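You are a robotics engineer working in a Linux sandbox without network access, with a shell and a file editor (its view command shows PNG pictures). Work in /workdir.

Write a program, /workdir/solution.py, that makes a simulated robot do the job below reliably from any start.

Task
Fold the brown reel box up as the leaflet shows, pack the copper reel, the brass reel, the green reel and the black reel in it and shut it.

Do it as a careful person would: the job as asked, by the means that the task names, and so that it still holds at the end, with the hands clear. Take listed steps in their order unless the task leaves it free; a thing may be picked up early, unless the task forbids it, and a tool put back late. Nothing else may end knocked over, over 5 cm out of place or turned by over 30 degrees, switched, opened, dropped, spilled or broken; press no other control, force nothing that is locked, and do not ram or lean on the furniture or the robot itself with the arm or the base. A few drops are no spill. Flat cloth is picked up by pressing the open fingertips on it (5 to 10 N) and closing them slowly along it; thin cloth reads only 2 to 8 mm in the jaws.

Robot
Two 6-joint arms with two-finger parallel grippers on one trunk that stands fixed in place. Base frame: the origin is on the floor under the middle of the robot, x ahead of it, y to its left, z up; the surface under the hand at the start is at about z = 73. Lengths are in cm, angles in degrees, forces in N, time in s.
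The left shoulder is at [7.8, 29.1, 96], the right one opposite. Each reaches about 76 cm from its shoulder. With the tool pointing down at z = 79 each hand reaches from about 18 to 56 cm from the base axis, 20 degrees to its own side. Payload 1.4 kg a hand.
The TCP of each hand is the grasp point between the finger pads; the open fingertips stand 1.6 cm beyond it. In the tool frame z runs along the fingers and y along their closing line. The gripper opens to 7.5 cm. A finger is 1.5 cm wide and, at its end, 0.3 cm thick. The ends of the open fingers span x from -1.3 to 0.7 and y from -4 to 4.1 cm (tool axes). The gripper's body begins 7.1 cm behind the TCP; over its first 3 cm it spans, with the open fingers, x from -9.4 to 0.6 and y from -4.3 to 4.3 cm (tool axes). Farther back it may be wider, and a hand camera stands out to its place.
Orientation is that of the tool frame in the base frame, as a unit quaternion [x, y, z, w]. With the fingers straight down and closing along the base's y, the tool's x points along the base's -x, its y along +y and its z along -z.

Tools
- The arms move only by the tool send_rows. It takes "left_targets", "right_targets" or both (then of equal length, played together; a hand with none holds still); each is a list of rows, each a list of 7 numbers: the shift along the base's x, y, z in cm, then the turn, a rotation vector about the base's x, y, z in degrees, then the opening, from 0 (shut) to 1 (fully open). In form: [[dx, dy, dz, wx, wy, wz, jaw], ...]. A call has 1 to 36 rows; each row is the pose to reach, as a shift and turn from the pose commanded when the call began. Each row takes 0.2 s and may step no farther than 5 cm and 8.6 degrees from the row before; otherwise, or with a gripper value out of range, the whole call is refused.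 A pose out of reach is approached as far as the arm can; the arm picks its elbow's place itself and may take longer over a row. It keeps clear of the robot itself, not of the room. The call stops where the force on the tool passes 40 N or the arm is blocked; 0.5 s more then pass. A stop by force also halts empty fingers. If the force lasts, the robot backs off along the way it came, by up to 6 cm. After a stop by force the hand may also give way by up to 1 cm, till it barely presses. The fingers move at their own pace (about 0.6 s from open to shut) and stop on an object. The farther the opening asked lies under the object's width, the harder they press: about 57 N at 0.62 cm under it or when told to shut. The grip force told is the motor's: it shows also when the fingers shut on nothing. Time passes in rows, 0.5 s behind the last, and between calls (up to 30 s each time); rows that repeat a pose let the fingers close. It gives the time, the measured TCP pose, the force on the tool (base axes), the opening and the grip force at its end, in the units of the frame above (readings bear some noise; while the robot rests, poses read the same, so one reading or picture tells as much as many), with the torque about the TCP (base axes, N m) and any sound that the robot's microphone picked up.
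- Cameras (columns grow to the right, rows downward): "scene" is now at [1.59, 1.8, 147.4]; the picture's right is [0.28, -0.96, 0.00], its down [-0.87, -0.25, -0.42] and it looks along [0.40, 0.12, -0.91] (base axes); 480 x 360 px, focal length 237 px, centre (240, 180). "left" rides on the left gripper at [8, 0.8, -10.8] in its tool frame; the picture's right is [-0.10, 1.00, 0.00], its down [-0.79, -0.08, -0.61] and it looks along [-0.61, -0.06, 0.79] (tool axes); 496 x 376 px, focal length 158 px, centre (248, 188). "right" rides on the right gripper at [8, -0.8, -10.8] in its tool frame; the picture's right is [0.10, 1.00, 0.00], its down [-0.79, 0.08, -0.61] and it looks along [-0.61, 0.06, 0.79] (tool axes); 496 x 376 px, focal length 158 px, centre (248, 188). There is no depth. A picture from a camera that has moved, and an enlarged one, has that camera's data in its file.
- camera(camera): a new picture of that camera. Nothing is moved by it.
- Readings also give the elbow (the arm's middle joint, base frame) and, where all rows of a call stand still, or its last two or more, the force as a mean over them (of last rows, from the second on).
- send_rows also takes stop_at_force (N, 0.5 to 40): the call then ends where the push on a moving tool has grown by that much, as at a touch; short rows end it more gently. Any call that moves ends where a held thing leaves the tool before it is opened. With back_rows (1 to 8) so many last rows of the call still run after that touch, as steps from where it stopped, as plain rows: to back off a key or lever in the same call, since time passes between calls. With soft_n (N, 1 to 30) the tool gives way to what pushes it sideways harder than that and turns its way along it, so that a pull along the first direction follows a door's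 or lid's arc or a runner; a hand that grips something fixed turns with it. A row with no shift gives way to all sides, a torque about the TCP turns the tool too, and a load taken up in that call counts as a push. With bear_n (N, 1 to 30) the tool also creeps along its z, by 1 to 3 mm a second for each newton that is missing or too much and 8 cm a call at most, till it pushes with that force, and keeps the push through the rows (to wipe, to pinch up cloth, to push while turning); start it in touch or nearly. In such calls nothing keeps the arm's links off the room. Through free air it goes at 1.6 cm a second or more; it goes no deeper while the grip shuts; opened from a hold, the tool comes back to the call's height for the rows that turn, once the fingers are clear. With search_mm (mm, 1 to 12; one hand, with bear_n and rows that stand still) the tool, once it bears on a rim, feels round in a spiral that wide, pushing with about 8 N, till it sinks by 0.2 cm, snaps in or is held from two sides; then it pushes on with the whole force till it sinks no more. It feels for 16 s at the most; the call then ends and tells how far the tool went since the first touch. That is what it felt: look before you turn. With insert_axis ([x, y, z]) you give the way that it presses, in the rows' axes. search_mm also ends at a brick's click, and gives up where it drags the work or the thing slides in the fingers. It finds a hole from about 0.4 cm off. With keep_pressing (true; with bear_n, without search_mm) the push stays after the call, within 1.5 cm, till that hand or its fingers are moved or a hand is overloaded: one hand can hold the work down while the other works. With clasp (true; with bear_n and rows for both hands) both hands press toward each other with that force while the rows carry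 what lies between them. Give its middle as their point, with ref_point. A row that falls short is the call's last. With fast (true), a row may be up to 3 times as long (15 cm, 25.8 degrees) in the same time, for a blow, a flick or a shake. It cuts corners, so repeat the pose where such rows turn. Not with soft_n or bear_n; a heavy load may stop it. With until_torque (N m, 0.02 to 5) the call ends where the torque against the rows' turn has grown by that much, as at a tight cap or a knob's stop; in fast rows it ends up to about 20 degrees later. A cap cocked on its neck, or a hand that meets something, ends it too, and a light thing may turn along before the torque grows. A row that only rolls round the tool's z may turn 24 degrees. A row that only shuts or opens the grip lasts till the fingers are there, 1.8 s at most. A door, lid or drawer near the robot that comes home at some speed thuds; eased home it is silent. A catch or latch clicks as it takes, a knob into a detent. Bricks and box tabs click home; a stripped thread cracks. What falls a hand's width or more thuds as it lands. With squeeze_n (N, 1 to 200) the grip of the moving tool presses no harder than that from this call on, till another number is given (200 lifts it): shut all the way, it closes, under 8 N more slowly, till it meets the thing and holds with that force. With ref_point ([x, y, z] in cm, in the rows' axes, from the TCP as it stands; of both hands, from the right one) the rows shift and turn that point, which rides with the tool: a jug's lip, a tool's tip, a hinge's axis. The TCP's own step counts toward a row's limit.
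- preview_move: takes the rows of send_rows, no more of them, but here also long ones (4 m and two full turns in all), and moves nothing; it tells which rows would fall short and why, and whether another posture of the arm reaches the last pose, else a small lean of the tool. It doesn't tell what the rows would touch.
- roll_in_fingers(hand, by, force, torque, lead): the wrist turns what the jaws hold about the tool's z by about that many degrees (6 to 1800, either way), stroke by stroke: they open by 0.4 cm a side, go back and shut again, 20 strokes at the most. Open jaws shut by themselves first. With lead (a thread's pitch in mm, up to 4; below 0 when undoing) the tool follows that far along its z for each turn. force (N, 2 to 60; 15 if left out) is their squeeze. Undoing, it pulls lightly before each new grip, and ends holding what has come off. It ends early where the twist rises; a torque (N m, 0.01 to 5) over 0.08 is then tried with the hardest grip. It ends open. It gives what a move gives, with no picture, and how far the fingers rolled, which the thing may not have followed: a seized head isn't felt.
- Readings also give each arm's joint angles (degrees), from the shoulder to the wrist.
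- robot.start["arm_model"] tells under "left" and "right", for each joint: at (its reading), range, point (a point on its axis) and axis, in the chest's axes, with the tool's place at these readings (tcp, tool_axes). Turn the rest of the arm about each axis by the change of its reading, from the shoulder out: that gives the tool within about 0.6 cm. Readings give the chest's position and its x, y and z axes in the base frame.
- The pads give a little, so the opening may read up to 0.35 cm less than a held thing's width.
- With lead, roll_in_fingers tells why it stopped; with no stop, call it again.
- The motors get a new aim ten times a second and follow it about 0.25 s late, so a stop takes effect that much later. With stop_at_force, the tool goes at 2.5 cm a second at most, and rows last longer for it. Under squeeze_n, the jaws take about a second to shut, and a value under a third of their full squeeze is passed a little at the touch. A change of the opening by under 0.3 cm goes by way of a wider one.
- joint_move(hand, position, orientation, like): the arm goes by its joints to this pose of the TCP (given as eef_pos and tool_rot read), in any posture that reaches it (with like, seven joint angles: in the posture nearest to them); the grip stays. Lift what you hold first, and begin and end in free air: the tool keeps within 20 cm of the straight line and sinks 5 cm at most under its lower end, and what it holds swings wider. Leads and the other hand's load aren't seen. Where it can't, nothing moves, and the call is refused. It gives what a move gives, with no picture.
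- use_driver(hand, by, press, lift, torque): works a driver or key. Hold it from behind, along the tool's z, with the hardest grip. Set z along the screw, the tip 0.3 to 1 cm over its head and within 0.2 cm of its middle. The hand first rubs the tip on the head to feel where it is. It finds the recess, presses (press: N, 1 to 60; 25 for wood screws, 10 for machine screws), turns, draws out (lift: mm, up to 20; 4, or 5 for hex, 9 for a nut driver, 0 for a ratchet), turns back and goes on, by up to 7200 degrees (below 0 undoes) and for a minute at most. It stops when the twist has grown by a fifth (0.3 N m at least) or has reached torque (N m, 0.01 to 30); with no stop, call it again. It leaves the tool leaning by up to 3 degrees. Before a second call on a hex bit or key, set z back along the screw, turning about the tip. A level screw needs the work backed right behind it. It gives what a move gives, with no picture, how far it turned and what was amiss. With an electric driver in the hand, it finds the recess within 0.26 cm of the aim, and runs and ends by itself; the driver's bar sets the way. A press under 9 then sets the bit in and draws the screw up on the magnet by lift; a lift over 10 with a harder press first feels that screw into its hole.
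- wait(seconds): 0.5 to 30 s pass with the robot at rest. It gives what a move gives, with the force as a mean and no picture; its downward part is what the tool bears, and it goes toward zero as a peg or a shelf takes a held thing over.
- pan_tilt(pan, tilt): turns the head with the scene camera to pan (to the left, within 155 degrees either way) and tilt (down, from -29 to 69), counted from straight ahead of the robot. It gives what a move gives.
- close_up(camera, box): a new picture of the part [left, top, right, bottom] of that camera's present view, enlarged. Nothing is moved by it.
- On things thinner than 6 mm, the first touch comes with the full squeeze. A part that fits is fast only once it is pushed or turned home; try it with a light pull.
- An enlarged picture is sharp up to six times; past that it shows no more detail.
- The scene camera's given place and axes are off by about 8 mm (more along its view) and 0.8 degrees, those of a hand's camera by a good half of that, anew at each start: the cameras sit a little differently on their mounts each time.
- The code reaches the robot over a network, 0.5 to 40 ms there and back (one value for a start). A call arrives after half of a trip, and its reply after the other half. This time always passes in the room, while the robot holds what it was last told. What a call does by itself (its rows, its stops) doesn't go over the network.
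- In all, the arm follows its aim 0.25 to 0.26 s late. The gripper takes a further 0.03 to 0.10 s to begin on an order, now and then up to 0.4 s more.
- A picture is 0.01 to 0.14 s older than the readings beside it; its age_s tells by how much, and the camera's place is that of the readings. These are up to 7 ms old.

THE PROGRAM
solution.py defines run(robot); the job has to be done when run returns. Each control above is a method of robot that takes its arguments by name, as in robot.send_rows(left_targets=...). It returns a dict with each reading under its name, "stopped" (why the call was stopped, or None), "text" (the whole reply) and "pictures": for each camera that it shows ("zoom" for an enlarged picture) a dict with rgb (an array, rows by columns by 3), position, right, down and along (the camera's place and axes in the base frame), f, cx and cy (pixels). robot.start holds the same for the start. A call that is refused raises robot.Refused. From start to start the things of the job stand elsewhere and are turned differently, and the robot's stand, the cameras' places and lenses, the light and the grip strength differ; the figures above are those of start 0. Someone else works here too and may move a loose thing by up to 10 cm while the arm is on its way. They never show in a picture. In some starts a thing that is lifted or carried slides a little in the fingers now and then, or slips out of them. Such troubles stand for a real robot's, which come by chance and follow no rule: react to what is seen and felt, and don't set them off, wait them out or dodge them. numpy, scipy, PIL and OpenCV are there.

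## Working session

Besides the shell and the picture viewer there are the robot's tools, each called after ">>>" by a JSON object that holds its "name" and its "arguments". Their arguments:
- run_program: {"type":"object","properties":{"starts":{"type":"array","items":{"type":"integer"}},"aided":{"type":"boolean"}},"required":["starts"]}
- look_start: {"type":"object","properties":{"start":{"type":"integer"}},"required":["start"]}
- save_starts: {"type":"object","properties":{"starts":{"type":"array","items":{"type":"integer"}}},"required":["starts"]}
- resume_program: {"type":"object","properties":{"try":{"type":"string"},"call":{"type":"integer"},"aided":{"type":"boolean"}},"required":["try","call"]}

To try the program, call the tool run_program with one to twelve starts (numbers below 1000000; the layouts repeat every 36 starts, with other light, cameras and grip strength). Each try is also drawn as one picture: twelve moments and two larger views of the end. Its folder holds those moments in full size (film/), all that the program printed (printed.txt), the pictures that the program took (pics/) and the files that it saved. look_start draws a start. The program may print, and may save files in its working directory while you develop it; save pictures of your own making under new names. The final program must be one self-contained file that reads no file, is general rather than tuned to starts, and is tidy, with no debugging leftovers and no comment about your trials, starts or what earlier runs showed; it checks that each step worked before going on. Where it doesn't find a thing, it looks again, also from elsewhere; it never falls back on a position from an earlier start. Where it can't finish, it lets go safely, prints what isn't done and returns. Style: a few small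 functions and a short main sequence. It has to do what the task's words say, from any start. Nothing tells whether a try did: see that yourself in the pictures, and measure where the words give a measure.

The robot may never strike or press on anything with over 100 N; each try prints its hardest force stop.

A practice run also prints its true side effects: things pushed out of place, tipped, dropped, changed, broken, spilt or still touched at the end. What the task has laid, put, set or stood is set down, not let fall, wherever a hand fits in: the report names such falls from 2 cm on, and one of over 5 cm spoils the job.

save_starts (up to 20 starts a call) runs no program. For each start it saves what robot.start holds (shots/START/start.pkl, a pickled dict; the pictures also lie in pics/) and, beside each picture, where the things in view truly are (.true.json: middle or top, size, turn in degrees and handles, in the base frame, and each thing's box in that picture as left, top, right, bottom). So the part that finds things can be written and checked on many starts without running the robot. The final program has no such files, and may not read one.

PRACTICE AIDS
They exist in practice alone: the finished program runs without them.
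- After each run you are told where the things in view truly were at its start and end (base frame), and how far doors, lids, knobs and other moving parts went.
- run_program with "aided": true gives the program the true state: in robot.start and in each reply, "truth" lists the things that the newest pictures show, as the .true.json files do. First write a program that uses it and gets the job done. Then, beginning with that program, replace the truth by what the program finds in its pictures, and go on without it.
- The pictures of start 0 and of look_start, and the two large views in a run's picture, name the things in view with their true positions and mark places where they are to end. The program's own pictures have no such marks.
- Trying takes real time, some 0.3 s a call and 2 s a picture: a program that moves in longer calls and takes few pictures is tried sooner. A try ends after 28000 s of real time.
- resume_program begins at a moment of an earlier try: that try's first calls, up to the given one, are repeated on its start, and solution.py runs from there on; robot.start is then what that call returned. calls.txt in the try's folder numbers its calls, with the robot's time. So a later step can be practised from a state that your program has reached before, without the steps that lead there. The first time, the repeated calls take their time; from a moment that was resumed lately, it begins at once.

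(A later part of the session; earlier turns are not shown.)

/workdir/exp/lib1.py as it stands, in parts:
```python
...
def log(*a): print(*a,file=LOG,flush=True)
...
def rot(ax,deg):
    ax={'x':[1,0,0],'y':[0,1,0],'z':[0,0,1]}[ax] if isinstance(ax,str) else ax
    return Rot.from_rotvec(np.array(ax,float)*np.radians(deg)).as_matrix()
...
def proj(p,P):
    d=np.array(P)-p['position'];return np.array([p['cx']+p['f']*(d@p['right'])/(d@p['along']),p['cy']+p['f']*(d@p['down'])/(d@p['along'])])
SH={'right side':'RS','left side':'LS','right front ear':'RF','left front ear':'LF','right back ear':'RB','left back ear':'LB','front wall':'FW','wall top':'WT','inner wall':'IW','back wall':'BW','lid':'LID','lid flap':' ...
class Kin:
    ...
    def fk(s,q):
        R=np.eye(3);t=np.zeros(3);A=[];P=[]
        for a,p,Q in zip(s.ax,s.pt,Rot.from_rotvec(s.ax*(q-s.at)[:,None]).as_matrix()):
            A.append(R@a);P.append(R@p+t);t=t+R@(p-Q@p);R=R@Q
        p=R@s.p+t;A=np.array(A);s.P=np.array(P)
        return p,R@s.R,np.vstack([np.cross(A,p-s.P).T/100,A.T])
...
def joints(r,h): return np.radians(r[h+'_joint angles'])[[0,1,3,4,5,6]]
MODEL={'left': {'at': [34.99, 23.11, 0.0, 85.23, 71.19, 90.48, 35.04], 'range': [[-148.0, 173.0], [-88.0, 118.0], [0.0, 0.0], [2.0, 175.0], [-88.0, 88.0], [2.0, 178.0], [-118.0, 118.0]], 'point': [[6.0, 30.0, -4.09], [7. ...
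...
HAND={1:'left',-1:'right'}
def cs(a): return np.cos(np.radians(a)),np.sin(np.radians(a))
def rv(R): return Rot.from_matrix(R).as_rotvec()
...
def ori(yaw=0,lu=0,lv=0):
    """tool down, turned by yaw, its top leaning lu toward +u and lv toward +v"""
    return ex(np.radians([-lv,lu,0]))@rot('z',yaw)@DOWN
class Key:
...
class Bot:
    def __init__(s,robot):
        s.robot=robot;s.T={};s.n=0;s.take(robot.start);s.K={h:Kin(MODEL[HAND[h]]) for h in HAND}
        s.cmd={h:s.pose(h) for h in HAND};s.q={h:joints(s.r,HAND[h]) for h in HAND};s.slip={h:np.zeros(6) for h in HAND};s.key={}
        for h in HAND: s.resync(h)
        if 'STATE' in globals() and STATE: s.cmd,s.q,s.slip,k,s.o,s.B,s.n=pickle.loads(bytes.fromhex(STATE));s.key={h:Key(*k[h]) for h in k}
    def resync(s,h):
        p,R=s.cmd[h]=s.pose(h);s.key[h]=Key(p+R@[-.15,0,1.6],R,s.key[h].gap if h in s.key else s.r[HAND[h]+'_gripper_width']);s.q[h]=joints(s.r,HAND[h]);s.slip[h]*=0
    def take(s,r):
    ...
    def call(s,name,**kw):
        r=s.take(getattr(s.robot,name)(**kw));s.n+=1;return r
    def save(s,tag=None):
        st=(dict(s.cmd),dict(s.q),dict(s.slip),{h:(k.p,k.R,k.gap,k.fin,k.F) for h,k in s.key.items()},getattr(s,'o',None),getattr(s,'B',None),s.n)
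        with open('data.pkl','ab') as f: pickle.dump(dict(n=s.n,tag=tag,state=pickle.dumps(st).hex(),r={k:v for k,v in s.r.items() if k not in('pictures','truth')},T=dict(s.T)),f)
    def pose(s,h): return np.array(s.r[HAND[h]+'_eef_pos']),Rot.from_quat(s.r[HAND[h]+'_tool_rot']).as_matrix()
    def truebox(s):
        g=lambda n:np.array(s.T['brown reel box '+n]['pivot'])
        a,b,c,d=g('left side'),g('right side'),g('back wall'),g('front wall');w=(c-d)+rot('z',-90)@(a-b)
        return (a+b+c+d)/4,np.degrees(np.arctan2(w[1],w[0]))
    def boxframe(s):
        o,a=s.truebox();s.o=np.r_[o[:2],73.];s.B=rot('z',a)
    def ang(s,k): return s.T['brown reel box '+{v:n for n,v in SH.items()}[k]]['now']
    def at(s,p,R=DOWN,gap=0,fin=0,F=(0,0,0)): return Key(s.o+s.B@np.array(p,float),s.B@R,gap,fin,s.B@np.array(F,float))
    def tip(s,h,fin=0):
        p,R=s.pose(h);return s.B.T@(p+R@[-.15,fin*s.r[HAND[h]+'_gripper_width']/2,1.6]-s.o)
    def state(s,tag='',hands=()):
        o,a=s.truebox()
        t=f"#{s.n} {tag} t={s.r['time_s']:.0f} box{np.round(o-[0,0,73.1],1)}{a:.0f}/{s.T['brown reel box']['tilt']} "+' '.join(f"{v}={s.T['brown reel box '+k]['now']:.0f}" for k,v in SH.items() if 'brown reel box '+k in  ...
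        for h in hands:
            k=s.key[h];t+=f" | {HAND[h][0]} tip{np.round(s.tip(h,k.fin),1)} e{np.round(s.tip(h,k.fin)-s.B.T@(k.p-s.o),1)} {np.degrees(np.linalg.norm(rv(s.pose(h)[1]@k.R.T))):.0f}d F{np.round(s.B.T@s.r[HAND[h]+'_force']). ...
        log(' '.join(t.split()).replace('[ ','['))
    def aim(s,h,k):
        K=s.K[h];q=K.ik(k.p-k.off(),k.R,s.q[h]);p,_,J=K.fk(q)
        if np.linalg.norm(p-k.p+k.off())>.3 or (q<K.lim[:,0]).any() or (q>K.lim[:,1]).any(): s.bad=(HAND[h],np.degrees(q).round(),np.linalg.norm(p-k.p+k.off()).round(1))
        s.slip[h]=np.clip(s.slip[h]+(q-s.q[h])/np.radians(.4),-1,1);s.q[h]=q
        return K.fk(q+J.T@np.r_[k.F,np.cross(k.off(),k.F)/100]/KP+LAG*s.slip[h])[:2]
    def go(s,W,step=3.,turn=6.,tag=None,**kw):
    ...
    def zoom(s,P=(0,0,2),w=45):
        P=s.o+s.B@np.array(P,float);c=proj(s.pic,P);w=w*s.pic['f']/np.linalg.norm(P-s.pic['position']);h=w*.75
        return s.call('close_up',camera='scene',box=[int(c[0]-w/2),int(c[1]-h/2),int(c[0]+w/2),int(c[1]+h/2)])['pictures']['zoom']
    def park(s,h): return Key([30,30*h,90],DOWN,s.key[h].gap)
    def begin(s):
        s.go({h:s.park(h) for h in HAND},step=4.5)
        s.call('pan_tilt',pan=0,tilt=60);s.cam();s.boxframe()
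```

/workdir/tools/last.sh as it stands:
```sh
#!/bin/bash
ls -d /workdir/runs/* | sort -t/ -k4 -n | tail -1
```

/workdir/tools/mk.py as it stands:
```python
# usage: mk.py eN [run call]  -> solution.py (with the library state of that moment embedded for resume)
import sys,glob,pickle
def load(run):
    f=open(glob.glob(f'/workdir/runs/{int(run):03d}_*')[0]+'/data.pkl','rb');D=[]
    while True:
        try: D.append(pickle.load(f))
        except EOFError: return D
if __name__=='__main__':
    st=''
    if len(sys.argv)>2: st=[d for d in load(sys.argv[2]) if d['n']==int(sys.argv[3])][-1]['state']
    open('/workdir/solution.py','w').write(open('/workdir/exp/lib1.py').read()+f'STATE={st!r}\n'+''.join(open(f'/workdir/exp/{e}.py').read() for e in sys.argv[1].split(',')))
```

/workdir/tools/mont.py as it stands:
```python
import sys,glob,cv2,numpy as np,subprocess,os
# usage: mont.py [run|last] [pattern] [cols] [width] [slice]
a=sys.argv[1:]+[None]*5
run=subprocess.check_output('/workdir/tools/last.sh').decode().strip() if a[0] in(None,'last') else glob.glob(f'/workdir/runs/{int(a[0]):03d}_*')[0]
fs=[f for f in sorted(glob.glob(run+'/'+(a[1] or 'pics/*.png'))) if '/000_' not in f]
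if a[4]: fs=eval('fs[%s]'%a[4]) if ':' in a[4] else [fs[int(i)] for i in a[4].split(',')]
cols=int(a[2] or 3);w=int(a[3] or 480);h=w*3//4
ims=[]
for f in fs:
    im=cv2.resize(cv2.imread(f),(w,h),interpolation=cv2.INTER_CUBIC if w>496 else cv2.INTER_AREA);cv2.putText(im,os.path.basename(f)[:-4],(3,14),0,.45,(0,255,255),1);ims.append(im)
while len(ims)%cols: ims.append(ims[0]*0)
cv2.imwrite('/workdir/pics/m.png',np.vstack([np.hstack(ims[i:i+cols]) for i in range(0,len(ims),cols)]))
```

```bash
cd /workdir; cat $(tools/last.sh)/log.txt | cut -c1-200; python3 tools/mont.py last 'pics/*.png' 4 400 1,2,3,5,7,9,12,15
```

```text
(no output)
```

View /workdir/pics/m.png

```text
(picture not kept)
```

```bash
cd /workdir && cat > tools/cal.py <<'E'
import pickle,sys,glob,numpy as np,cv2
from scipy.spatial.transform import Rotation as Rot
from scipy.optimize import least_squares
from scipy.ndimage import map_coordinates
np.set_printoptions(precision=2,suppress=True,linewidth=200)
half=[(-17.3,0),(-17.3,3.2),(-17.6,3.5),(-17.6,6.45),(-17.3,6.85),(-17.3,8.5),(-12.45,8.8),(-11.78,8.8),(-11.78,9.2),(-12.25,9.5),(-12.25,12.97),(-10.3,14),(-6.32,14),(-6.32,14.25),(6.32,14.25),(6.32,14),(10.3,14),(12.25,12.97),(12.25,9.5),(12.65,9.6),(13.15,10.3),(13.95,11.05),(15.5,12.1),(17.3,12.97),(21.8,12.97),(23.5,8.75),(24.05,8.7),(24.05,8.2),(28.45,7),(28.45,0)]
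O=np.array(half+[(u,-v) for u,v in half[::-1]])
P=[];D=[]
for a,b in zip(O[:-1],O[1:]):
    L=np.linalg.norm(b-a)
    if L<1: continue
    n=int(L/.5)
    for t in (np.arange(n)+.5)/n: P.append([*(a+(b-a)*t),.3]);D.append([*(b-a)/L,0])
P=np.array(P);D=np.array(D);N=np.cross([0,0,1],D)
ex=lambda v:Rot.from_rotvec(v).as_matrix()
def fit(p,o,B):
    im=p['rgb'].astype(float);c=(im[...,0]-im[...,2]);br=im.mean(2)
    C0=np.array(p['position']);R0=Rot.from_matrix(np.array([p['right'],p['down'],p['along']]).T).as_matrix()
    W=P@B.T+o;Nw=N@B.T;W[((C0-W)*Nw).sum(1)>0,2]-=.3
    def pr(x,W):
        d=(W-C0-x[:3])@ex(x[3:])@R0;return np.array([p['cx'],p['cy']])+p['f']*d[:,:2]/np.maximum(d[:,2:],.1)
    x=np.zeros(6)
    for rad in (25,12,5,3):
        a=pr(x,W);t=pr(x,W+.1*D@B.T)-a;n=t[:,::-1]*[1,-1];n/=np.linalg.norm(n,axis=1)[:,None]+1e-9;n*=np.sign((n*(pr(x,W+.1*Nw)-a)).sum(1))[:,None]
        s=np.arange(-rad-3,rad+3.1,.5);Q=a[:,None]+n[:,None]*s[:,None]-.5
        v=map_coordinates(c,[Q[...,1],Q[...,0]],order=1,cval=np.nan);bb=map_coordinates(br,[Q[...,1],Q[...,0]],order=1)
        g=np.nan_to_num(v[:,:-4]-v[:,4:])[:,4:-4];k=g.argmax(1);i=np.arange(len(k));ok=(g[i,k]>15)&(bb[i,k+11]>60)
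        w=np.maximum(g-.5*g[i,k][:,None],0)*(abs(np.arange(g.shape[1])-k[:,None])<5);m=a+n*((w*s[6:-6]).sum(1)/(w.sum(1)+1e-9))[:,None]
        r=least_squares(lambda x:np.r_[((pr(x,W[ok])-m[ok])*n[ok]).sum(1),x[:3]*.3,x[3:]*3],x,loss='cauchy',f_scale=rad/6);x=r.x
    cov=np.linalg.inv(r.jac.T@r.jac)
    return C0,R0,C0+x[:3],ex(x[3:])@R0,ok.sum(),np.median(abs(r.fun)),np.sqrt(np.diag(cov))[:3].max()
if __name__=='__main__':
  for run in sys.argv[1:]:
    out=pickle.load(open(glob.glob(f'/workdir/runs/{run}*')[0]+'/cal.pkl','rb'));o,a=out[0][2];o=np.r_[o[:2],73];B=ex([0,0,np.radians(a)]);res=[]
    for e in out:
        C0,R0,C,R,n,md,sd=fit(e[1],o,B);dR=R@R0.T
        if e[0]=='zoom': print('scene',C-C0,np.degrees(Rot.from_matrix(dR).as_rotvec()),n,round(md,2));continue
        p,Rt=e[3];tip=p+Rt@[0,0,1.6];dt=C+dR@(tip-C0)-tip;res.append((e[0],e[2],dt,dR,e[6],e[7],sd))
        print(e[0],np.degrees(e[2]).round().astype(int),'dtip',dt,'rot(tool)',np.degrees(Rt.T@Rot.from_matrix(dR).as_rotvec()).round(1),n,round(md,2),round(sd,2))
    pickle.dump(res,open(f'/tmp/cal{run}.pkl','wb'))
E
python3 tools/cal.py 018
```

```text
scene [ 0.86  0.03 -1.03] [-0.36 -0.97  0.37] 262 0.18
-1 [33 40 91 49 90 39] dtip [ 0.25 -0.47 -0.37] rot(tool) [ 2.  -1.5  2.5] 150 0.17 0.12
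-1 [ 29  41 102  32  81  35] dtip [ 0.03 -0.3  -0.45] rot(tool) [ 2.2 -1.3  2.5] 99 0.09 0.49
-1 [ 37  54  76  60 101  44] dtip [ 0.42 -0.42 -0.34] rot(tool) [ 1.4 -1.8  2.6] 114 0.14 0.13
-1 [ 19  36 118  10  59  30] dtip [-0.12 -0.14 -0.76] rot(tool) [ 2.3 -0.8  2.9] 125 0.11 0.33
-1 [ 45  32 110  38  90  51] dtip [ 0.33 -0.48 -0.45] rot(tool) [ 1.8 -2.   2.5] 160 0.18 0.08
-1 [ 58  54  71  55  91 -26] dtip [ 0.55 -0.6  -0.3 ] rot(tool) [1.8 1.3 2.6] 114 0.12 0.08
-1 [43 53 74 43 80  5] dtip [-0.01 -0.51 -0.6 ] rot(tool) [2.4 0.3 2.1] 171 0.11 0.05
-1 [ 47  68  44  58 102 -38] dtip [ 0.35 -0.69 -0.26] rot(tool) [1.1 1.4 2.2] 133 0.16 0.09
-1 [ 37  44  91  27 107  40] dtip [ 0.12 -0.3  -0.51] rot(tool) [ 1.6 -1.2  1.8] 125 0.09 0.12
-1 [42 53 78 31 73 50] dtip [ 0.25 -0.52 -0.78] rot(tool) [ 2.3 -1.6  2.6] 98 0.15 0.17
-1 [47 42 74 64 90 93] dtip [ 0.32 -0.41 -0.66] rot(tool) [ 0.5 -3.1  2.5] 193 0.13 0.14
-1 [ 29  41 102  31  82  36] dtip [ 0.07 -0.31 -0.28] rot(tool) [ 2.6 -1.2  2.5] 104 0.09 0.48
-1 [ 29  44 100  36  89  35] dtip [ 0.06 -0.22 -0.28] rot(tool) [ 1.9 -1.2  2.4] 82 0.12 0.44
-1 [ 29  45 100  36  89  35] dtip [ 0.12 -0.14  0.03] rot(tool) [ 1.8 -1.2  2.3] 81 0.1 0.44
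-1 [ 29  45 100  36  88  35] dtip [ 0.22 -0.59 -0.06] rot(tool) [ 2.4 -1.3  2.5] 81 0.11 0.45
-1 [ 29  45 100  36  89  34] dtip [0.54 0.31 0.07] rot(tool) [ 0.9 -1.9  2.3] 81 0.1 0.44
1 [20 37 96 47 90 15] dtip [ 1.01  0.78 -0.73] rot(tool) [0.7 0.9 0. ] 125 0.18 0.15
1 [ 16  41 101  36  80  10] dtip [ 0.68  0.58 -0.42] rot(tool) [ 0.1  0.9 -0.4] 86 0.09 0.82
1 [ 26  47  91  48 104  21] dtip [ 0.99  0.95 -0.59] rot(tool) [0.7 0.9 0. ] 82 0.12 0.18
1 [  5  43 103  35  55  -1] dtip [ 0.93  0.05 -0.76] rot(tool) [ 1.2  0.4 -0.4] 120 0.09 0.32
1 [ 28  24 123  33  90  22] dtip [ 0.96  0.68 -0.87] rot(tool) [0.6 0.8 0.3] 118 0.1 0.11
1 [ 50  35 106  40  90 -46] dtip [ 0.6  -0.16 -0.96] rot(tool) [ 1.3  0.3 -0.4] 102 0.11 0.15
1 [ 34  43  92  38  76 -16] dtip [ 0.89  0.04 -0.72] rot(tool) [0.9 1.  0.3] 157 0.13 0.06
1 [ 40  49  82  37  99 -56] dtip [ 0.63 -0.17 -0.89] rot(tool) [2.  0.2 0.2] 93 0.14 0.09
1 [ 25  37 104  16  98  18] dtip [ 1.07  0.73 -0.67] rot(tool) [0.8 1.3 0.8] 96 0.12 0.13
1 [32 45 92 31 68 29] dtip [ 1.09  0.79 -1.  ] rot(tool) [-0.1  0.9 -0.2] 89 0.13 0.22
1 [36 28 96 56 90 70] dtip [ 0.51  1.51 -0.92] rot(tool) [-0.7  0.3  0. ] 181 0.14 0.15
1 [ 15  41 101  36  80  10] dtip [ 0.67  0.64 -0.45] rot(tool) [ 0.1  0.9 -0.5] 87 0.1 0.8
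1 [ 15  44 100  35  89   9] dtip [ 0.66  0.57 -0.38] rot(tool) [ 0.7  1.  -0.1] 73 0.11 0.61
1 [ 15  44 101  34  89   9] dtip [ 0.68  0.57 -0.08] rot(tool) [ 0.7  0.9 -0.1] 72 0.11 0.62
1 [ 15  44 101  35  89   9] dtip [ 0.68  0.27 -0.1 ] rot(tool) [ 1.2  0.8 -0. ] 73 0.09 0.6
1 [ 16  44 101  34  88   9] dtip [ 0.75  1.09 -0.11] rot(tool) [ 0.   0.9 -0.4] 72 0.12 0.62
```

```bash
cd /workdir && cat > tools/cal2.py <<'E'
import os,sys,glob;os.chdir('/tmp');exec(open('/workdir/exp/lib1.py').read())
import cv2
run=sys.argv[1];res=pickle.load(open(f'/tmp/cal{run}.pkl','rb'))
out=pickle.load(open(glob.glob(f'/workdir/runs/{run}*')[0]+'/cal.pkl','rb'))
for h in(-1,1):
    K=Kin(MODEL[HAND[h]]);rows=[r for r in res if r[0]==h][:12]
    for name in('tool+z','joints+mount','joints+mount+grav'):
        A=[];y=[];W=[]
        for _,q,dt,dR,slip,F,sd in rows:
            p,R,J=K.fk(q);Jd=J*np.r_[[100*np.pi/180]*3,1,1,1][:,None];M=np.kron(np.eye(2),R)
            g=J.T@np.r_[0,0,-1,np.cross(R@[-4,0,-11],[0,0,-1])/100]
            A.append({'tool+z':np.c_[M,[0,0,1,0,0,0]],'joints+mount':np.c_[Jd,M],'joints+mount+grav':np.c_[Jd,M,Jd[:,1:5]*g[1:5]*5]}[name]);y.append(np.r_[dt,np.degrees(rv(dR))]);W.append(np.r_[1,1,1,.4,.4,.4]/max(sd,.12))
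        A=np.vstack(A);y=np.hstack(y);W=np.hstack(W);n=A.shape[1];pr=np.ones(n)*.5
        if n>7: pr[6:12]=2.5
        x=np.linalg.lstsq(np.r_[A*W[:,None],np.diag(pr)],np.r_[y*W,np.zeros(n)],rcond=None)[0]
        print(h,name,x,'res',np.sqrt(((A@x-y).reshape(-1,6)**2).mean(0)))
ims=[]
for i in(1,3,2,17,19,18):
    e=out[i];p=e[1];im=cv2.resize(p['rgb'][150:330,110:390,::-1],None,fx=2.3,fy=2.3,interpolation=cv2.INTER_CUBIC)
    for f in(-1,1):
        for x,z in((.5,1.6),(-.8,1.6),(.5,-5.5)):
            cv2.circle(im,tuple(((proj(p,e[3][0]+e[3][1]@[x,f*e[4]/2,z])-[110,150])*2.3).astype(int)),2,(0,0,255),-1)
    ims.append((255*(im/255)**.6).astype('u1'))
    if i in(1,17): print(e[3][1].T@(p['position']-e[3][0]),p['f'])
cv2.imwrite('/workdir/pics/m.png',np.vstack([np.hstack(ims[:3]),np.hstack(ims[3:])]))
E
python3 tools/cal2.py 018
```

```text
-1 tool+z [-0.02 -0.4  -0.03  1.67 -0.78  2.37 -0.49] res [0.28 0.28 0.12 1.05 0.93 0.34]
-1 joints+mount [ 0.1   0.91 -0.56  0.29  2.42  2.38  0.15 -0.13 -0.04 -0.25 -0.36  0.11] res [0.13 0.14 0.09 0.3  0.17 0.23]
-1 joints+mount+grav [ 0.1   0.76 -1.09  0.4   2.39  2.37  0.15 -0.14  0.14 -0.19 -0.32  0.11 -0.06  0.51  1.17  1.68] res [0.13 0.13 0.09 0.24 0.12 0.22]
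1 tool+z [-0.67  0.77  0.39  0.82  0.73  0.16 -0.49] res [0.23 0.31 0.29 0.62 0.45 0.38]
1 joints+mount [-0.89  0.72 -0.58  0.96 -0.34 -1.01 -0.84  0.33  0.65  0.59 -0.13  0.01] res [0.11 0.16 0.2  0.35 0.24 0.31]
1 joints+mount+grav [-0.89  1.05 -1.48  1.06 -0.34 -1.   -0.82  0.33  0.76  0.59 -0.08  0.01 -0.27  0.84  0.29  1.5 ] res [0.1  0.16 0.19 0.33 0.24 0.31]
[  8.05  -0.83 -10.9 ] 157.8
[  7.9    0.68 -10.78] 157.8
```

View /workdir/pics/m.png

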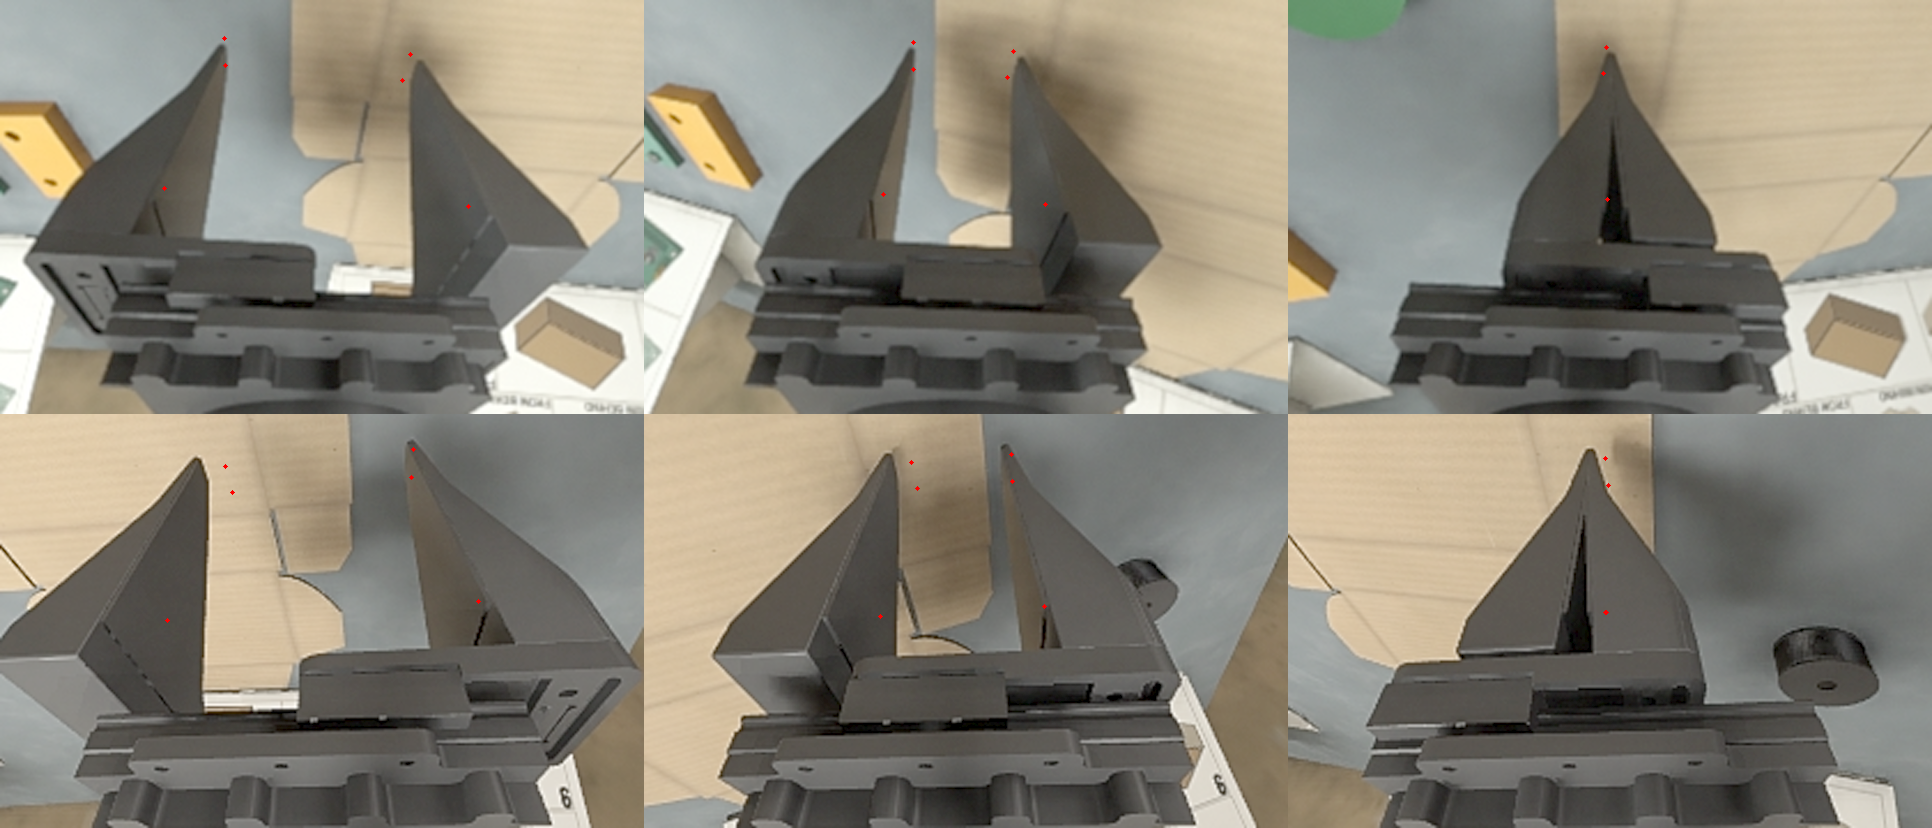

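```bash
cd /workdir
python3 - <<'E'
s=open('/workdir/tools/cal2.py').read()
s=s[:s.index('ims=[]')].replace("for name in('tool+z','joints+mount','joints+mount+grav')","for name in('joints+mount',)").replace("y.append(np.r_[dt,np.degrees(rv(dR))])","y.append(np.r_[dt,np.degrees(rv(dR))]-Jd@(g*[0,1.2,1.5,4,6,0]))")
open('/workdir/tools/cal2.py','w').write(s)
s=open('/workdir/exp/lib1.py').read()
s=s.replace("return K.fk(q+J.T","return K.fk(q-s.err(h,q)+J.T")
s=s.replace("    def aim(s,h,k):","""    def err(s,h,q):
        p,R,J=s.K[h].fk(q);return np.radians(OFFS[h]+J.T@np.r_[0,0,-1,np.cross(R@[-4,0,-11],[0,0,-1])/100]*[0,1.2,1.5,4,6,0])
    def real(s,h):
        q=joints(s.r,HAND[h]);return s.K[h].fk(q+s.err(h,q))[:2]
    def aim(s,h,k):""")
s=s.replace("p,R=s.cmd[h]=s.pose(h);s.key","s.cmd[h]=s.pose(h);p,R=s.real(h);s.key").replace("p,R=s.pose(h);return s.B.T","p,R=s.real(h);return s.B.T").replace("rv(s.pose(h)[1]@k.R.T)","rv(s.real(h)[1]@k.R.T)")
s=s.replace("['now'])>.5)","['now']-s.seen.get(v,0))>.9)\n        s.seen.update({v:s.ang(v) for k,v in SH.items() if 'brown reel box '+k in s.now and abs(s.ang(v)-s.seen.get(v,0))>.9})").replace("s.T={};s.n=0","s.T={};s.seen={};s.n=0")
s=s.replace("""box{np.round(o-[0,0,73.1],1)}{a:.0f}/{s.T['brown reel box']['tilt']} \"""","""{bx} \"""").replace("        o,a=s.truebox()\n","        o,a=s.truebox();d=s.B.T@(o-s.o-[0,0,.13]);a-=np.degrees(rv(s.B)[2]);tl=s.T['brown reel box']['tilt'];bx=f'box{d.round(1)}{a:.0f}/{tl}' if abs(d).max()>.25 or abs(a)>1 or tl>1 else ''\n")
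s=s.replace(" {np.degrees(np.linalg.norm(rv(s.real(h)[1]@k.R.T))):.0f}d","").replace(" tip{np.round(s.tip(h,k.fin),1)}","")
open('/workdir/exp/lib1.py','w').write(s)
E
python3 tools/cal2.py 018
```

```text
-1 joints+mount [ 0.11  0.07 -0.79  0.38  2.38  2.38  0.15 -0.14  0.15 -0.16 -0.31  0.11] res [0.13 0.13 0.09 0.26 0.15 0.23]
1 joints+mount [-0.88 -0.05 -0.86  1.11 -0.38 -1.   -0.83  0.35  0.82  0.54 -0.07  0.01] res [0.1  0.16 0.2  0.34 0.2  0.31]
```

```bash
cd /workdir && cat > exp/st.py <<'E'
OFFS={-1:np.array([.11,.07,-.79,.38,2.38,2.38]),1:np.array([-.88,-.05,-.86,1.11,-.38,-1.])}
def hold(b,h,u,v,lu=0,lv=25,F=(0,0,-22),yaw=0):
    R=ori(yaw,lu,h*lv)
    b.go({h:[b.at([u,v,8],R),b.at([u,v,2],R)]},step=4.5);b.go({h:[b.at([u,v,.3],R,F=[0,0,-3]),b.at([u,v,.3],R,F=F)]},step=1,tag='hold')
def up(b,h,z=9,gap=None):
    k=b.key[h];gap=k.gap if gap is None else gap;b.go({h:[Key(k.p,k.R,gap,k.fin),Key([*k.p[:2],73+z],k.R,gap,k.fin)]})
def dwell(b,t): b.call('wait',seconds=t);b.save()
def side(b,h,G):
    u=-1
    O=lambda v,z,lean,gap,F=(0,0,0):b.at([u,h*v,z],ori(0,0,h*lean),gap,h,F)
    I=lambda v,lean,gap,N:b.at([u,h*v,.3],ori(0,0,h*lean),gap,-h,[0,0,-N])
    b.go({h:[O(15.,7,8,7),O(15.,2,8,7)],-h:b.park(-h)},step=4.5)
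    b.go({h:[O(15.,0,8,7,[0,0,-2]),O(14,0,8,7,[0,-2*h,-2])]},step=1,tag='touch')
    G({h:[O(14,0,5,6.9,[0,0,-12]),I(7.3,3,6.7,20),I(7.7,1,6.2,22),I(8.1,-4,5.6,22),I(8.3,-12,5.3,22),I(8.4,-24,4.9,20)]},tag='pinch',turn=4)
    b.go({h:[I(8.4,-20,6.5,0),b.at([u,h*9,4],ori(0,0,0),7,-h)]},tag='off')
    b.boxframe()
    S=lambda n,z,Fn=0,Fz=0:b.at([u,h*(9.15+n),z],ori(0,-5,h*12),0,0,[0,-h*Fn,Fz])
    b.go({h:S(6.5,4)});hold(b,-h,0,-4*h,F=[0,2*h,-22])
    A=lambda a,r=3.9,F=4:S(r*cs(a)[0]+.5*cs(a)[1],.15+r*cs(a)[1],F*cs(a)[1],F*cs(a)[0])
    G({h:[S(6.5,.25),S(5.2,.25,3),S(4.9,.6,7),S(4.2,1.8,6,2),A(60),A(90),A(115),A(132,F=5)]},step=1.2,tag='sweep')
    dwell(b,4);b.state('dwell',(h,))
    b.go({h:[A(100,F=0),S(3,5)]},tag='off')
def ear(b,h,e,G,gap=2.2):
    R=ori(0,-20,h*5)
    P=lambda u,v,g,F=(0,0),z=2.9:b.at([e*u,h*v,z],R,g,-h,[e*F[0],h*F[1],0])
    b.go({h:[P(10,13,0,z=7),P(10,12.5,0)]})
    G({h:[P(10.2,9.5,0),P(9.8,6.5,3,[0,-1]),P(8,5,6.5,[-1,0]),P(5.5,4.8,6.5,[-1,0]),P(3.5,5.5,5.5),P(3,7,3.5),P(3,10-gap,gap)]},step=1.5,tag='ear')
    b.go({h:[P(3,5,6.5),P(3,5,6.5,z=7.5)]},tag='off')
E
cat > exp/e5.py <<'E'
def run(robot):
    b=Bot(robot);b.begin()
    side(b,-1,b.slow);ear(b,-1,-1,b.slow);ear(b,-1,1,b.slow,1.2);up(b,1)
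    side(b,1,b.go);ear(b,1,-1,b.go);ear(b,1,1,b.go);up(b,-1)
    b.go({h:b.park(h) for h in HAND},step=4.5);b.seen={};b.state('end');b.zoom()
E
python3 tools/mk.py st,e5
```

```text
(no output)
```

>>> {"name": "run_program", "arguments": {"starts": [0], "aided": true}}

```text
start 0: the program ran to its end; ended at 96 s after 63 calls; force stops 0; side effects: none; picture: runs/019_start0/film.png
truly, at the start (base frame, cm): brown reel box middle [38.1, 4.8, 73.1], turned -96.0 degrees; copper reel middle [19.8, -11.7, 74.0], turned -4.0 degrees; brown reel box inside top [38.3, 4.8, 73.3], turned -96.0 degrees; brass reel middle [21.8, 30.1, 74.0], turned -62.0 degrees; green reel middle [32.0, -16.0, 74.0], turned -86.0 degrees; black reel middle [53.9, 26.8, 74.0], turned -71.0 degrees; brown reel box right side middle [36.9, -6.9, 73.1], turned to 0.0 degrees (shut 90.0, open 0.0); brown reel box right front ear middle [27.7, -5.9, 73.1], turned to -0.0 degrees (shut 90.0, open 0.0); brown reel box right back ear middle [46.0, -7.8, 73.1], turned to 0.0 degrees (shut 90.0, open 0.0); brown reel box front wall middle [28.9, 5.7, 73.1], turned to -0.0 degrees (shut 90.0, open 0.0); brown reel box left front ear middle [30.1, 17.4, 73.1], turned to -0.0 degrees (shut 90.0, open 0.0); brown reel box wall top middle [26.1, 6.0, 73.1], turned to -0.0 degrees (shut 90.0, open 0.0); brown reel box inner wall middle [23.2, 6.3, 73.1], turned to -0.0 degrees (shut 90.0, open 0.0); brown reel box left side middle [39.3, 16.4, 73.1], turned to 0.0 degrees (shut 90.0, open 0.0); brown reel box back wall middle [47.3, 3.8, 73.1], turned to -0.0 degrees (shut 90.0, open 0.0); brown reel box right lid wing middle [55.1, -7.7, 73.1], turned to 0.0 degrees (shut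 90.0, open 0.0)
truly, at the end (base frame, cm): brown reel box middle [38.2, 4.9, 73.1], turned -96.0 degrees; copper reel middle [19.8, -11.7, 74.0], turned -4.0 degrees; brown reel box inside top [38.4, 4.9, 73.3], turned -96.0 degrees; brass reel middle [21.8, 30.1, 74.0], turned -62.0 degrees; green reel middle [32.0, -16.0, 74.0], turned -86.0 degrees; black reel middle [53.9, 26.8, 74.0], turned -71.0 degrees; brown reel box left front ear middle [30.4, 17.6, 73.2], turned to 0.6 degrees (shut 90.0, open 0.0); brown reel box left side middle [39.6, 16.5, 73.2], turned to 0.4 degrees (shut 90.0, open 0.0); slide block middle [48.0, -28.5, 73.8], turned 0.0 degrees; wire guide middle [33.5, -52.5, 74.8], turned -90.0 degrees; brown reel box left back ear middle [48.7, 15.5, 73.2], turned to 0.2 degrees (shut 90.0, open 0.0); brown reel box wall top middle [26.2, 6.3, 73.2], turned to 0.0 degrees (shut 90.0, open 0.0); brown reel box front wall middle [29.1, 5.9, 73.2], turned to 0.6 degrees (shut 90.0, open 0.0); brown reel box inner wall middle [23.4, 6.6, 73.2], turned to 0.0 degrees (shut 90.0, open 0.0); brown reel box right side middle [36.9, -6.7, 73.2], turned to 0.5 degrees (shut 90.0, open 0.0); brown reel box right front ear middle [27.7, -5.7, 73.2], turned to 0.5 degrees (shut 90.0, open 0.0)
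truly, parts that move: brown reel box right side turns from 90 (shut) to 0 (open) degrees: 0 at the start, 0 to 7 on the way, 0.5 at the end; brown reel box right front ear turns from 90 (shut) to 0 (open) degrees: -0 at the start, -0 to 0.5 on the way, 0.5 at the end; brown reel box right back ear turns from 90 (shut) to 0 (open) degrees: 0 at the start, 0 to 0.3 on the way, 0.3 at the end; brown reel box front wall turns from 90 (shut) to 0 (open) degrees: -0 at the start, -0 to 0.7 on the way, 0.6 at the end; brown reel box left front ear turns from 90 (shut) to 0 (open) degrees: -0 at the start, -0 to 0.6 on the way, 0.6 at the end; brown reel box wall top turns from 90 (shut) to 0 (open) degrees: -0 at the start, -0 to -0 on the way, 0 at the end; brown reel box inner wall turns from 90 (shut) to 0 (open) degrees: -0 at the start, -0 to -0 on the way, 0 at the end; brown reel box left side turns from 90 (shut) to 0 (open) degrees: 0 at the start, 0 to 0.4 on the way, 0.4 at the end
```

```bash
cd /workdir; cat $(tools/last.sh)/log.txt | cut -c1-200
```

```text
#5 touch t=7 | r e[-0.3 -0. -0.1] F[-2 -3 2] w7.00/0
#6 pinch0 t=8 box[0. 0.3 0. ]-0/0 | r e[-0.3 0.1 -0.3] F[-3 -1 12] w6.87/0
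#7 pinch1 t=10 box[0. 0.3 -0. ]-0/0 | r e[-0.3 -0.2 -0.5] F[-1 0 18] w6.73/1
#8 pinch2 t=11 box[0. 0.4 -0. ]-0/0 RS=2 | r e[-0.3 0.1 -0.5] F[-1 -1 21] w6.36/8
#9 pinch3 t=12 box[0.1 0.4 -0. ]-0/0 RS=7 | r e[-0.4 0. -0.5] F[-1 -2 20] w5.68/8
#10 pinch4 t=13 box[0.1 0.4 -0. ]-0/0 RS=0 | r e[-0.4 0.3 -0.5] F[-2 -1 21] w5.25/0
#11 pinch5 t=14 box[0.2 0.4 -0. ]-1/0 | r e[-0.3 0.4 -0.5] F[-3 -2 20] w4.83/0
#12 off t=17 box[0.1 0.4 0. ]-1/0 | r e[-0. 0.1 -0.1] F[2 2 0] w7.27/0
#15 hold t=21 | l e[-0.7 0.2 -0.5] F[-1 3 24] w0.00/43
#16 sweep0 t=23 | r e[-0.1 -0.1 -0.1] F[0 0 1] w0.00/44
#17 sweep1 t=24 | r e[0.3 1.6 0.5] F[-1 -2 1] w0.00/44
#18 sweep2 t=24 | r e[0.6 3.9 1. ] F[1 -1 -1] w0.00/44
#19 sweep3 t=25 | r e[1.1 4.1 2. ] F[1 0 -2] w0.00/44
#20 sweep4 t=26 | r e[0.6 2.5 1.3] F[0 0 -2] w0.00/44
#21 sweep5 t=27 | r e[0.4 2.4 0.7] F[-2 -3 0] w0.00/44
#22 sweep6 t=28 | r e[0.2 1.9 0.3] F[-2 -2 0] w0.00/44
#23 sweep7 t=29 | r e[0.1 1.5 -0.3] F[-2 -1 0] w0.00/44
#24 dwell t=34 | r e[0.1 1.6 -0.2] F[0 -2 1] w0.00/44
#25 off t=35 | r e[0. 0. -0.] F[2 1 0] w0.00/44
   >> ["right hand out of reach, approached as far as the arm can: row 6 (row 6: the arm would meet the robot's body; short by 1.9 cm and 0.0 degrees)"]
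#27 ear0 t=38 | r e[-0.1 -0.5 1.8] F[0 -2 1] w0.00/44
#28 ear1 t=39 | r e[0.2 0.1 2. ] F[-1 -2 0] w2.95/0
#29 ear2 t=40 | r e[0.6 -0.3 2. ] F[-1 -2 0] w6.55/0
#30 ear3 t=40 | r e[0.6 -0.2 2. ] F[-1 -1 0] w6.55/0
#31 ear4 t=42 | r e[-0.1 -0.3 1.7] F[-1 -1 0] w5.52/0
#32 ear5 t=42 | r e[-0.1 -0.3 1.7] F[1 0 -1] w3.54/0
#33 ear6 t=43 | r e[-0.1 -0.3 1.6] F[-1 1 -1] w2.24/0
#34 off t=44 | r e[0. -0.4 1.9] F[1 1 -2] w6.43/0
#36 ear0 t=47 | r e[0.1 -0.5 1.9] F[-2 -1 1] w0.00/44
#37 ear1 t=48 | r e[0.1 0.3 2.2] F[-2 -3 0] w3.02/0
#38 ear2 t=49 | r e[-0.8 -0.5 1.5] F[3 2 -1] w6.49/0
#39 ear3 t=50 | r e[-0.8 -0.5 1.5] F[2 2 -1] w6.49/0
#40 ear4 t=51 | r e[0.1 -0.4 1.8] F[2 2 0] w5.49/0
#41 ear5 t=52 | r e[0.1 -0.4 1.8] F[2 1 -2] w3.48/0
#42 ear6 t=53 | r e[-0. -0.3 1.7] F[2 1 0] w1.20/0
#43 off t=54 | r e[-0. -0.4 1.7] F[1 1 -2] w6.44/0
#46 touch t=59 | l e[-0.3 0.4 -0. ] F[0 3 3] w7.06/1
#47 pinch t=62 box[0.1 -0.3 0. ]0/0 | l e[-0.3 0.2 -0.2] F[-1 0 20] w4.78/0
#48 off t=65 box[0. -0.3 0. ]0/0 | l e[-0.1 -0. -0.1] F[2 -1 0] w7.24/0
#51 hold t=70 | r e[-1.2 -1.8 -0.5] F[1 0 18] w0.00/40
#52 sweep t=74 | l e[-0.1 -1.5 -0.2] F[-2 0 1] w0.02/42
#53 dwell t=78 | l e[-0.1 -1.5 -0.2] F[-1 1 0] w0.02/42
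#54 off t=80 | l e[-0.1 -0.1 0. ] F[2 0 -2] w0.02/42
   >> ["left hand out of reach, approached as far as the arm can: row 6 (row 6: the arm would meet the robot's body; short by 1.8 cm and 0.0 degrees)"]
#56 ear t=84 | l e[-0.2 0.2 1.7] F[1 -1 0] w2.17/0
#57 off t=86 | l e[-0.1 -0.1 1.9] F[-1 0 -2] w6.47/0
#59 ear t=91 | l e[-0.1 0.5 1.6] F[1 -1 0] w2.24/0
#60 off t=92 | l e[-0.2 0.3 1.8] F[1 1 -2] w6.46/0
#62 end t=96
```

```bash
cd /workdir
cat > exp/e6.py <<'E'
def run(robot):
    b=Bot(robot);b.begin();h=-1;u=0
    for lu,N,sq,yaw in [(0,26,12,0),(0,26,18,0),(0,14,12,0),(-12,26,12,0),(-25,26,12,0),(10,26,12,0),(0,26,12,10),(0,26,12,-10),(0,26,12,0)]:
        b.boxframe()
        R=lambda lean:rot('x',-h*lean)@ori(yaw,lu,0)
        M=lambda z,gap,F:b.at([u,h*11.1,z],R(2.6),gap,0,[0,0,-F])
        I=lambda lean,gap,N:b.at([u,h*7.9,.3],R(lean),gap,-h,[0,0,-N])
        b.go({h:M(2,7.4,0)},squeeze_n=sq);b.go({h:[M(.15,7.4,3),M(.15,7.4,N)]},step=1)
        t=f'lu={lu} N={N} sq={sq} yaw={yaw} RS={b.ang("RS")}:'
        for k in [M(.15,6.8,N),M(.15,6.2,N),I(-3,6,25),I(-8,5.8,25)]:
            b.go({h:[k,k]},turn=3);t+=f" {b.ang('RS')}/{b.r['right_gripper_width']}/{b.r['right_finger_force']}"
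        t+=' ease'
        for s in (9,7,5,4,3,2):
            if b.ang('RS')<5: break
            b.go({h:[k,k]},squeeze_n=s);t+=f" {b.ang('RS')}/{b.r['right_gripper_width']}/{b.r['right_finger_force']}"
        log(t)
        b.go({h:[I(0,7.4,0),M(2,7.4,0)]})
E
python3 tools/mk.py st,e6
```

```text
(no output)
```

>>> {"name": "run_program", "arguments": {"starts": [0], "aided": true}}

```text
start 0: the program ran to its end; ended at 112 s after 84 calls; force stops 0; side effects: none; picture: runs/020_start0/film.png
truly, at the start (base frame, cm): brown reel box middle [38.1, 4.8, 73.1], turned -96.0 degrees; copper reel middle [19.8, -11.7, 74.0], turned -4.0 degrees; brown reel box inside top [38.3, 4.8, 73.3], turned -96.0 degrees; brass reel middle [21.8, 30.1, 74.0], turned -62.0 degrees; green reel middle [32.0, -16.0, 74.0], turned -86.0 degrees; black reel middle [53.9, 26.8, 74.0], turned -71.0 degrees; brown reel box right side middle [36.9, -6.9, 73.1], turned to 0.0 degrees (shut 90.0, open 0.0); brown reel box right front ear middle [27.7, -5.9, 73.1], turned to -0.0 degrees (shut 90.0, open 0.0); brown reel box right back ear middle [46.0, -7.8, 73.1], turned to 0.0 degrees (shut 90.0, open 0.0); brown reel box front wall middle [28.9, 5.7, 73.1], turned to -0.0 degrees (shut 90.0, open 0.0); brown reel box left front ear middle [30.1, 17.4, 73.1], turned to -0.0 degrees (shut 90.0, open 0.0); brown reel box wall top middle [26.1, 6.0, 73.1], turned to -0.0 degrees (shut 90.0, open 0.0); brown reel box inner wall middle [23.2, 6.3, 73.1], turned to -0.0 degrees (shut 90.0, open 0.0); brown reel box left side middle [39.3, 16.4, 73.1], turned to 0.0 degrees (shut 90.0, open 0.0); brown reel box back wall middle [47.3, 3.8, 73.1], turned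 to -0.0 degrees (shut 90.0, open 0.0); brown reel box right lid wing middle [55.1, -7.7, 73.1], turned to 0.0 degrees (shut 90.0, open 0.0)
truly, at the end (base frame, cm): brown reel box middle [38.1, 3.7, 73.1], turned -96.0 degrees; copper reel middle [19.8, -11.7, 74.0], turned -4.0 degrees; brown reel box inside top [38.3, 3.7, 73.3], turned -96.0 degrees; brass reel middle [21.8, 30.1, 74.0], turned -62.0 degrees; green reel middle [32.0, -16.0, 74.0], turned -86.0 degrees; black reel middle [53.9, 26.8, 74.0], turned -71.0 degrees; brown reel box right side middle [36.9, -7.9, 73.2], turned to 0.1 degrees (shut 90.0, open 0.0); brown reel box right back ear middle [46.0, -8.9, 73.2], turned to 1.2 degrees (shut 90.0, open 0.0); brown reel box right front ear middle [27.7, -7.0, 73.2], turned to 0.9 degrees (shut 90.0, open 0.0); brown reel box back wall middle [47.3, 2.8, 73.2], turned to 0.0 degrees (shut 90.0, open 0.0); brown reel box front wall middle [28.9, 4.7, 73.2], turned to 0.0 degrees (shut 90.0, open 0.0); brown reel box wall top middle [26.0, 5.0, 73.2], turned to 0.0 degrees (shut 90.0, open 0.0); brown reel box right lid wing middle [55.1, -8.7, 73.2], turned to 0.2 degrees (shut 90.0, open 0.0); brown reel box inner wall middle [23.2, 5.3, 73.2], turned to 0.0 degrees (shut 90.0, open 0.0); brown reel box lid middle [55.9, 1.9, 73.2], turned to -0.0 degrees (shut 90.0, open 0.0); brown reel box left side middle [39.3, 15.4, 73.2], turned to 0.2 degrees (shut 90.0, open 0.0)
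truly, parts that move: brown reel box right side turns from 90 (shut) to 0 (open) degrees: 0 at the start, -0.2 to 14.1 on the way, 0.1 at the end; brown reel box right front ear turns from 90 (shut) to 0 (open) degrees: -0 at the start, -0 to 0.9 on the way, 0.9 at the end; brown reel box right back ear turns from 90 (shut) to 0 (open) degrees: 0 at the start, 0 to 1.2 on the way, 1.2 at the end; brown reel box front wall turns from 90 (shut) to 0 (open) degrees: -0 at the start, -0 to 0.2 on the way, 0 at the end; brown reel box left front ear turns from 90 (shut) to 0 (open) degrees: -0 at the start, -0 to 0.2 on the way, 0.1 at the end; brown reel box wall top turns from 90 (shut) to 0 (open) degrees: -0 at the start, -0 to 0.1 on the way, 0 at the end; brown reel box inner wall turns from 90 (shut) to 0 (open) degrees: -0 at the start, -0 to -0 on the way, 0 at the end; brown reel box left side turns from 90 (shut) to 0 (open) degrees: 0 at the start, 0 to 0.2 on the way, 0.2 at the end
```

```bash
cd /workdir; cat $(tools/last.sh)/log.txt | cut -c1-230
```

```text
lu=0 N=26 sq=12 yaw=0 RS=0.0: 0.1/6.94/9.1 0.1/6.89/8.8 7.5/6.85/12.2 13.7/6.79/9.6 ease 13.9/6.79/9.2 13.9/6.79/9.4 13.9/6.79/9.4 13.9/6.79/6.5 13.9/6.79/6.2 13.9/6.79/6.3
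lu=0 N=26 sq=18 yaw=0 RS=0.1: 0.2/6.85/5.8 0.1/6.43/15.2 7.8/6.42/14.0 14.1/6.36/15.3 ease 14.1/6.36/11.8 14.1/6.36/11.2 14.1/6.37/5.7 14.1/6.37/5.5 14.1/6.37/5.8 14.1/6.37/5.7
lu=0 N=14 sq=12 yaw=0 RS=0.1: 0.1/6.82/1.3 0.2/6.32/9.2 7.5/6.29/7.6 13.8/6.11/11.2 ease 13.9/6.11/11.3 13.9/6.11/10.8 13.9/6.13/6.2 13.9/6.13/6.5 13.9/6.13/6.4 13.9/6.13/6.1
lu=-12 N=26 sq=12 yaw=0 RS=0.1: 0.2/6.99/7.2 0.2/6.33/7.4 1.1/5.99/0.0 1.0/5.8/0.0 ease
   >> ["right hand out of reach, approached as far as the arm can: row 6 (row 6: the arm would meet the robot's body; short by 2.0 cm and 4.0 degrees)"]
lu=-25 N=26 sq=12 yaw=0 RS=1.0: 1.0/6.96/6.8 1.0/6.47/7.6 0.9/5.97/0.1 0.9/5.84/0.0 ease
lu=10 N=26 sq=12 yaw=0 RS=-0.2: -0.1/6.73/0.0 -0.1/6.31/0.1 0.1/6.0/0.2 0.1/5.84/0.1 ease
lu=0 N=26 sq=12 yaw=10 RS=-0.2: -0.2/7.01/0.1 -0.2/6.3/0.0 0.1/5.98/0.0 0.1/5.83/0.0 ease
lu=0 N=26 sq=12 yaw=-10 RS=-0.1: -0.2/6.94/0.0 -0.2/6.32/0.1 0.1/5.94/0.0 0.1/5.75/0.0 ease
lu=0 N=26 sq=12 yaw=0 RS=-0.2: -0.2/7.09/0.8 -0.2/6.15/0.0 0.1/6.12/0.0 0.1/5.76/0.0 ease
```

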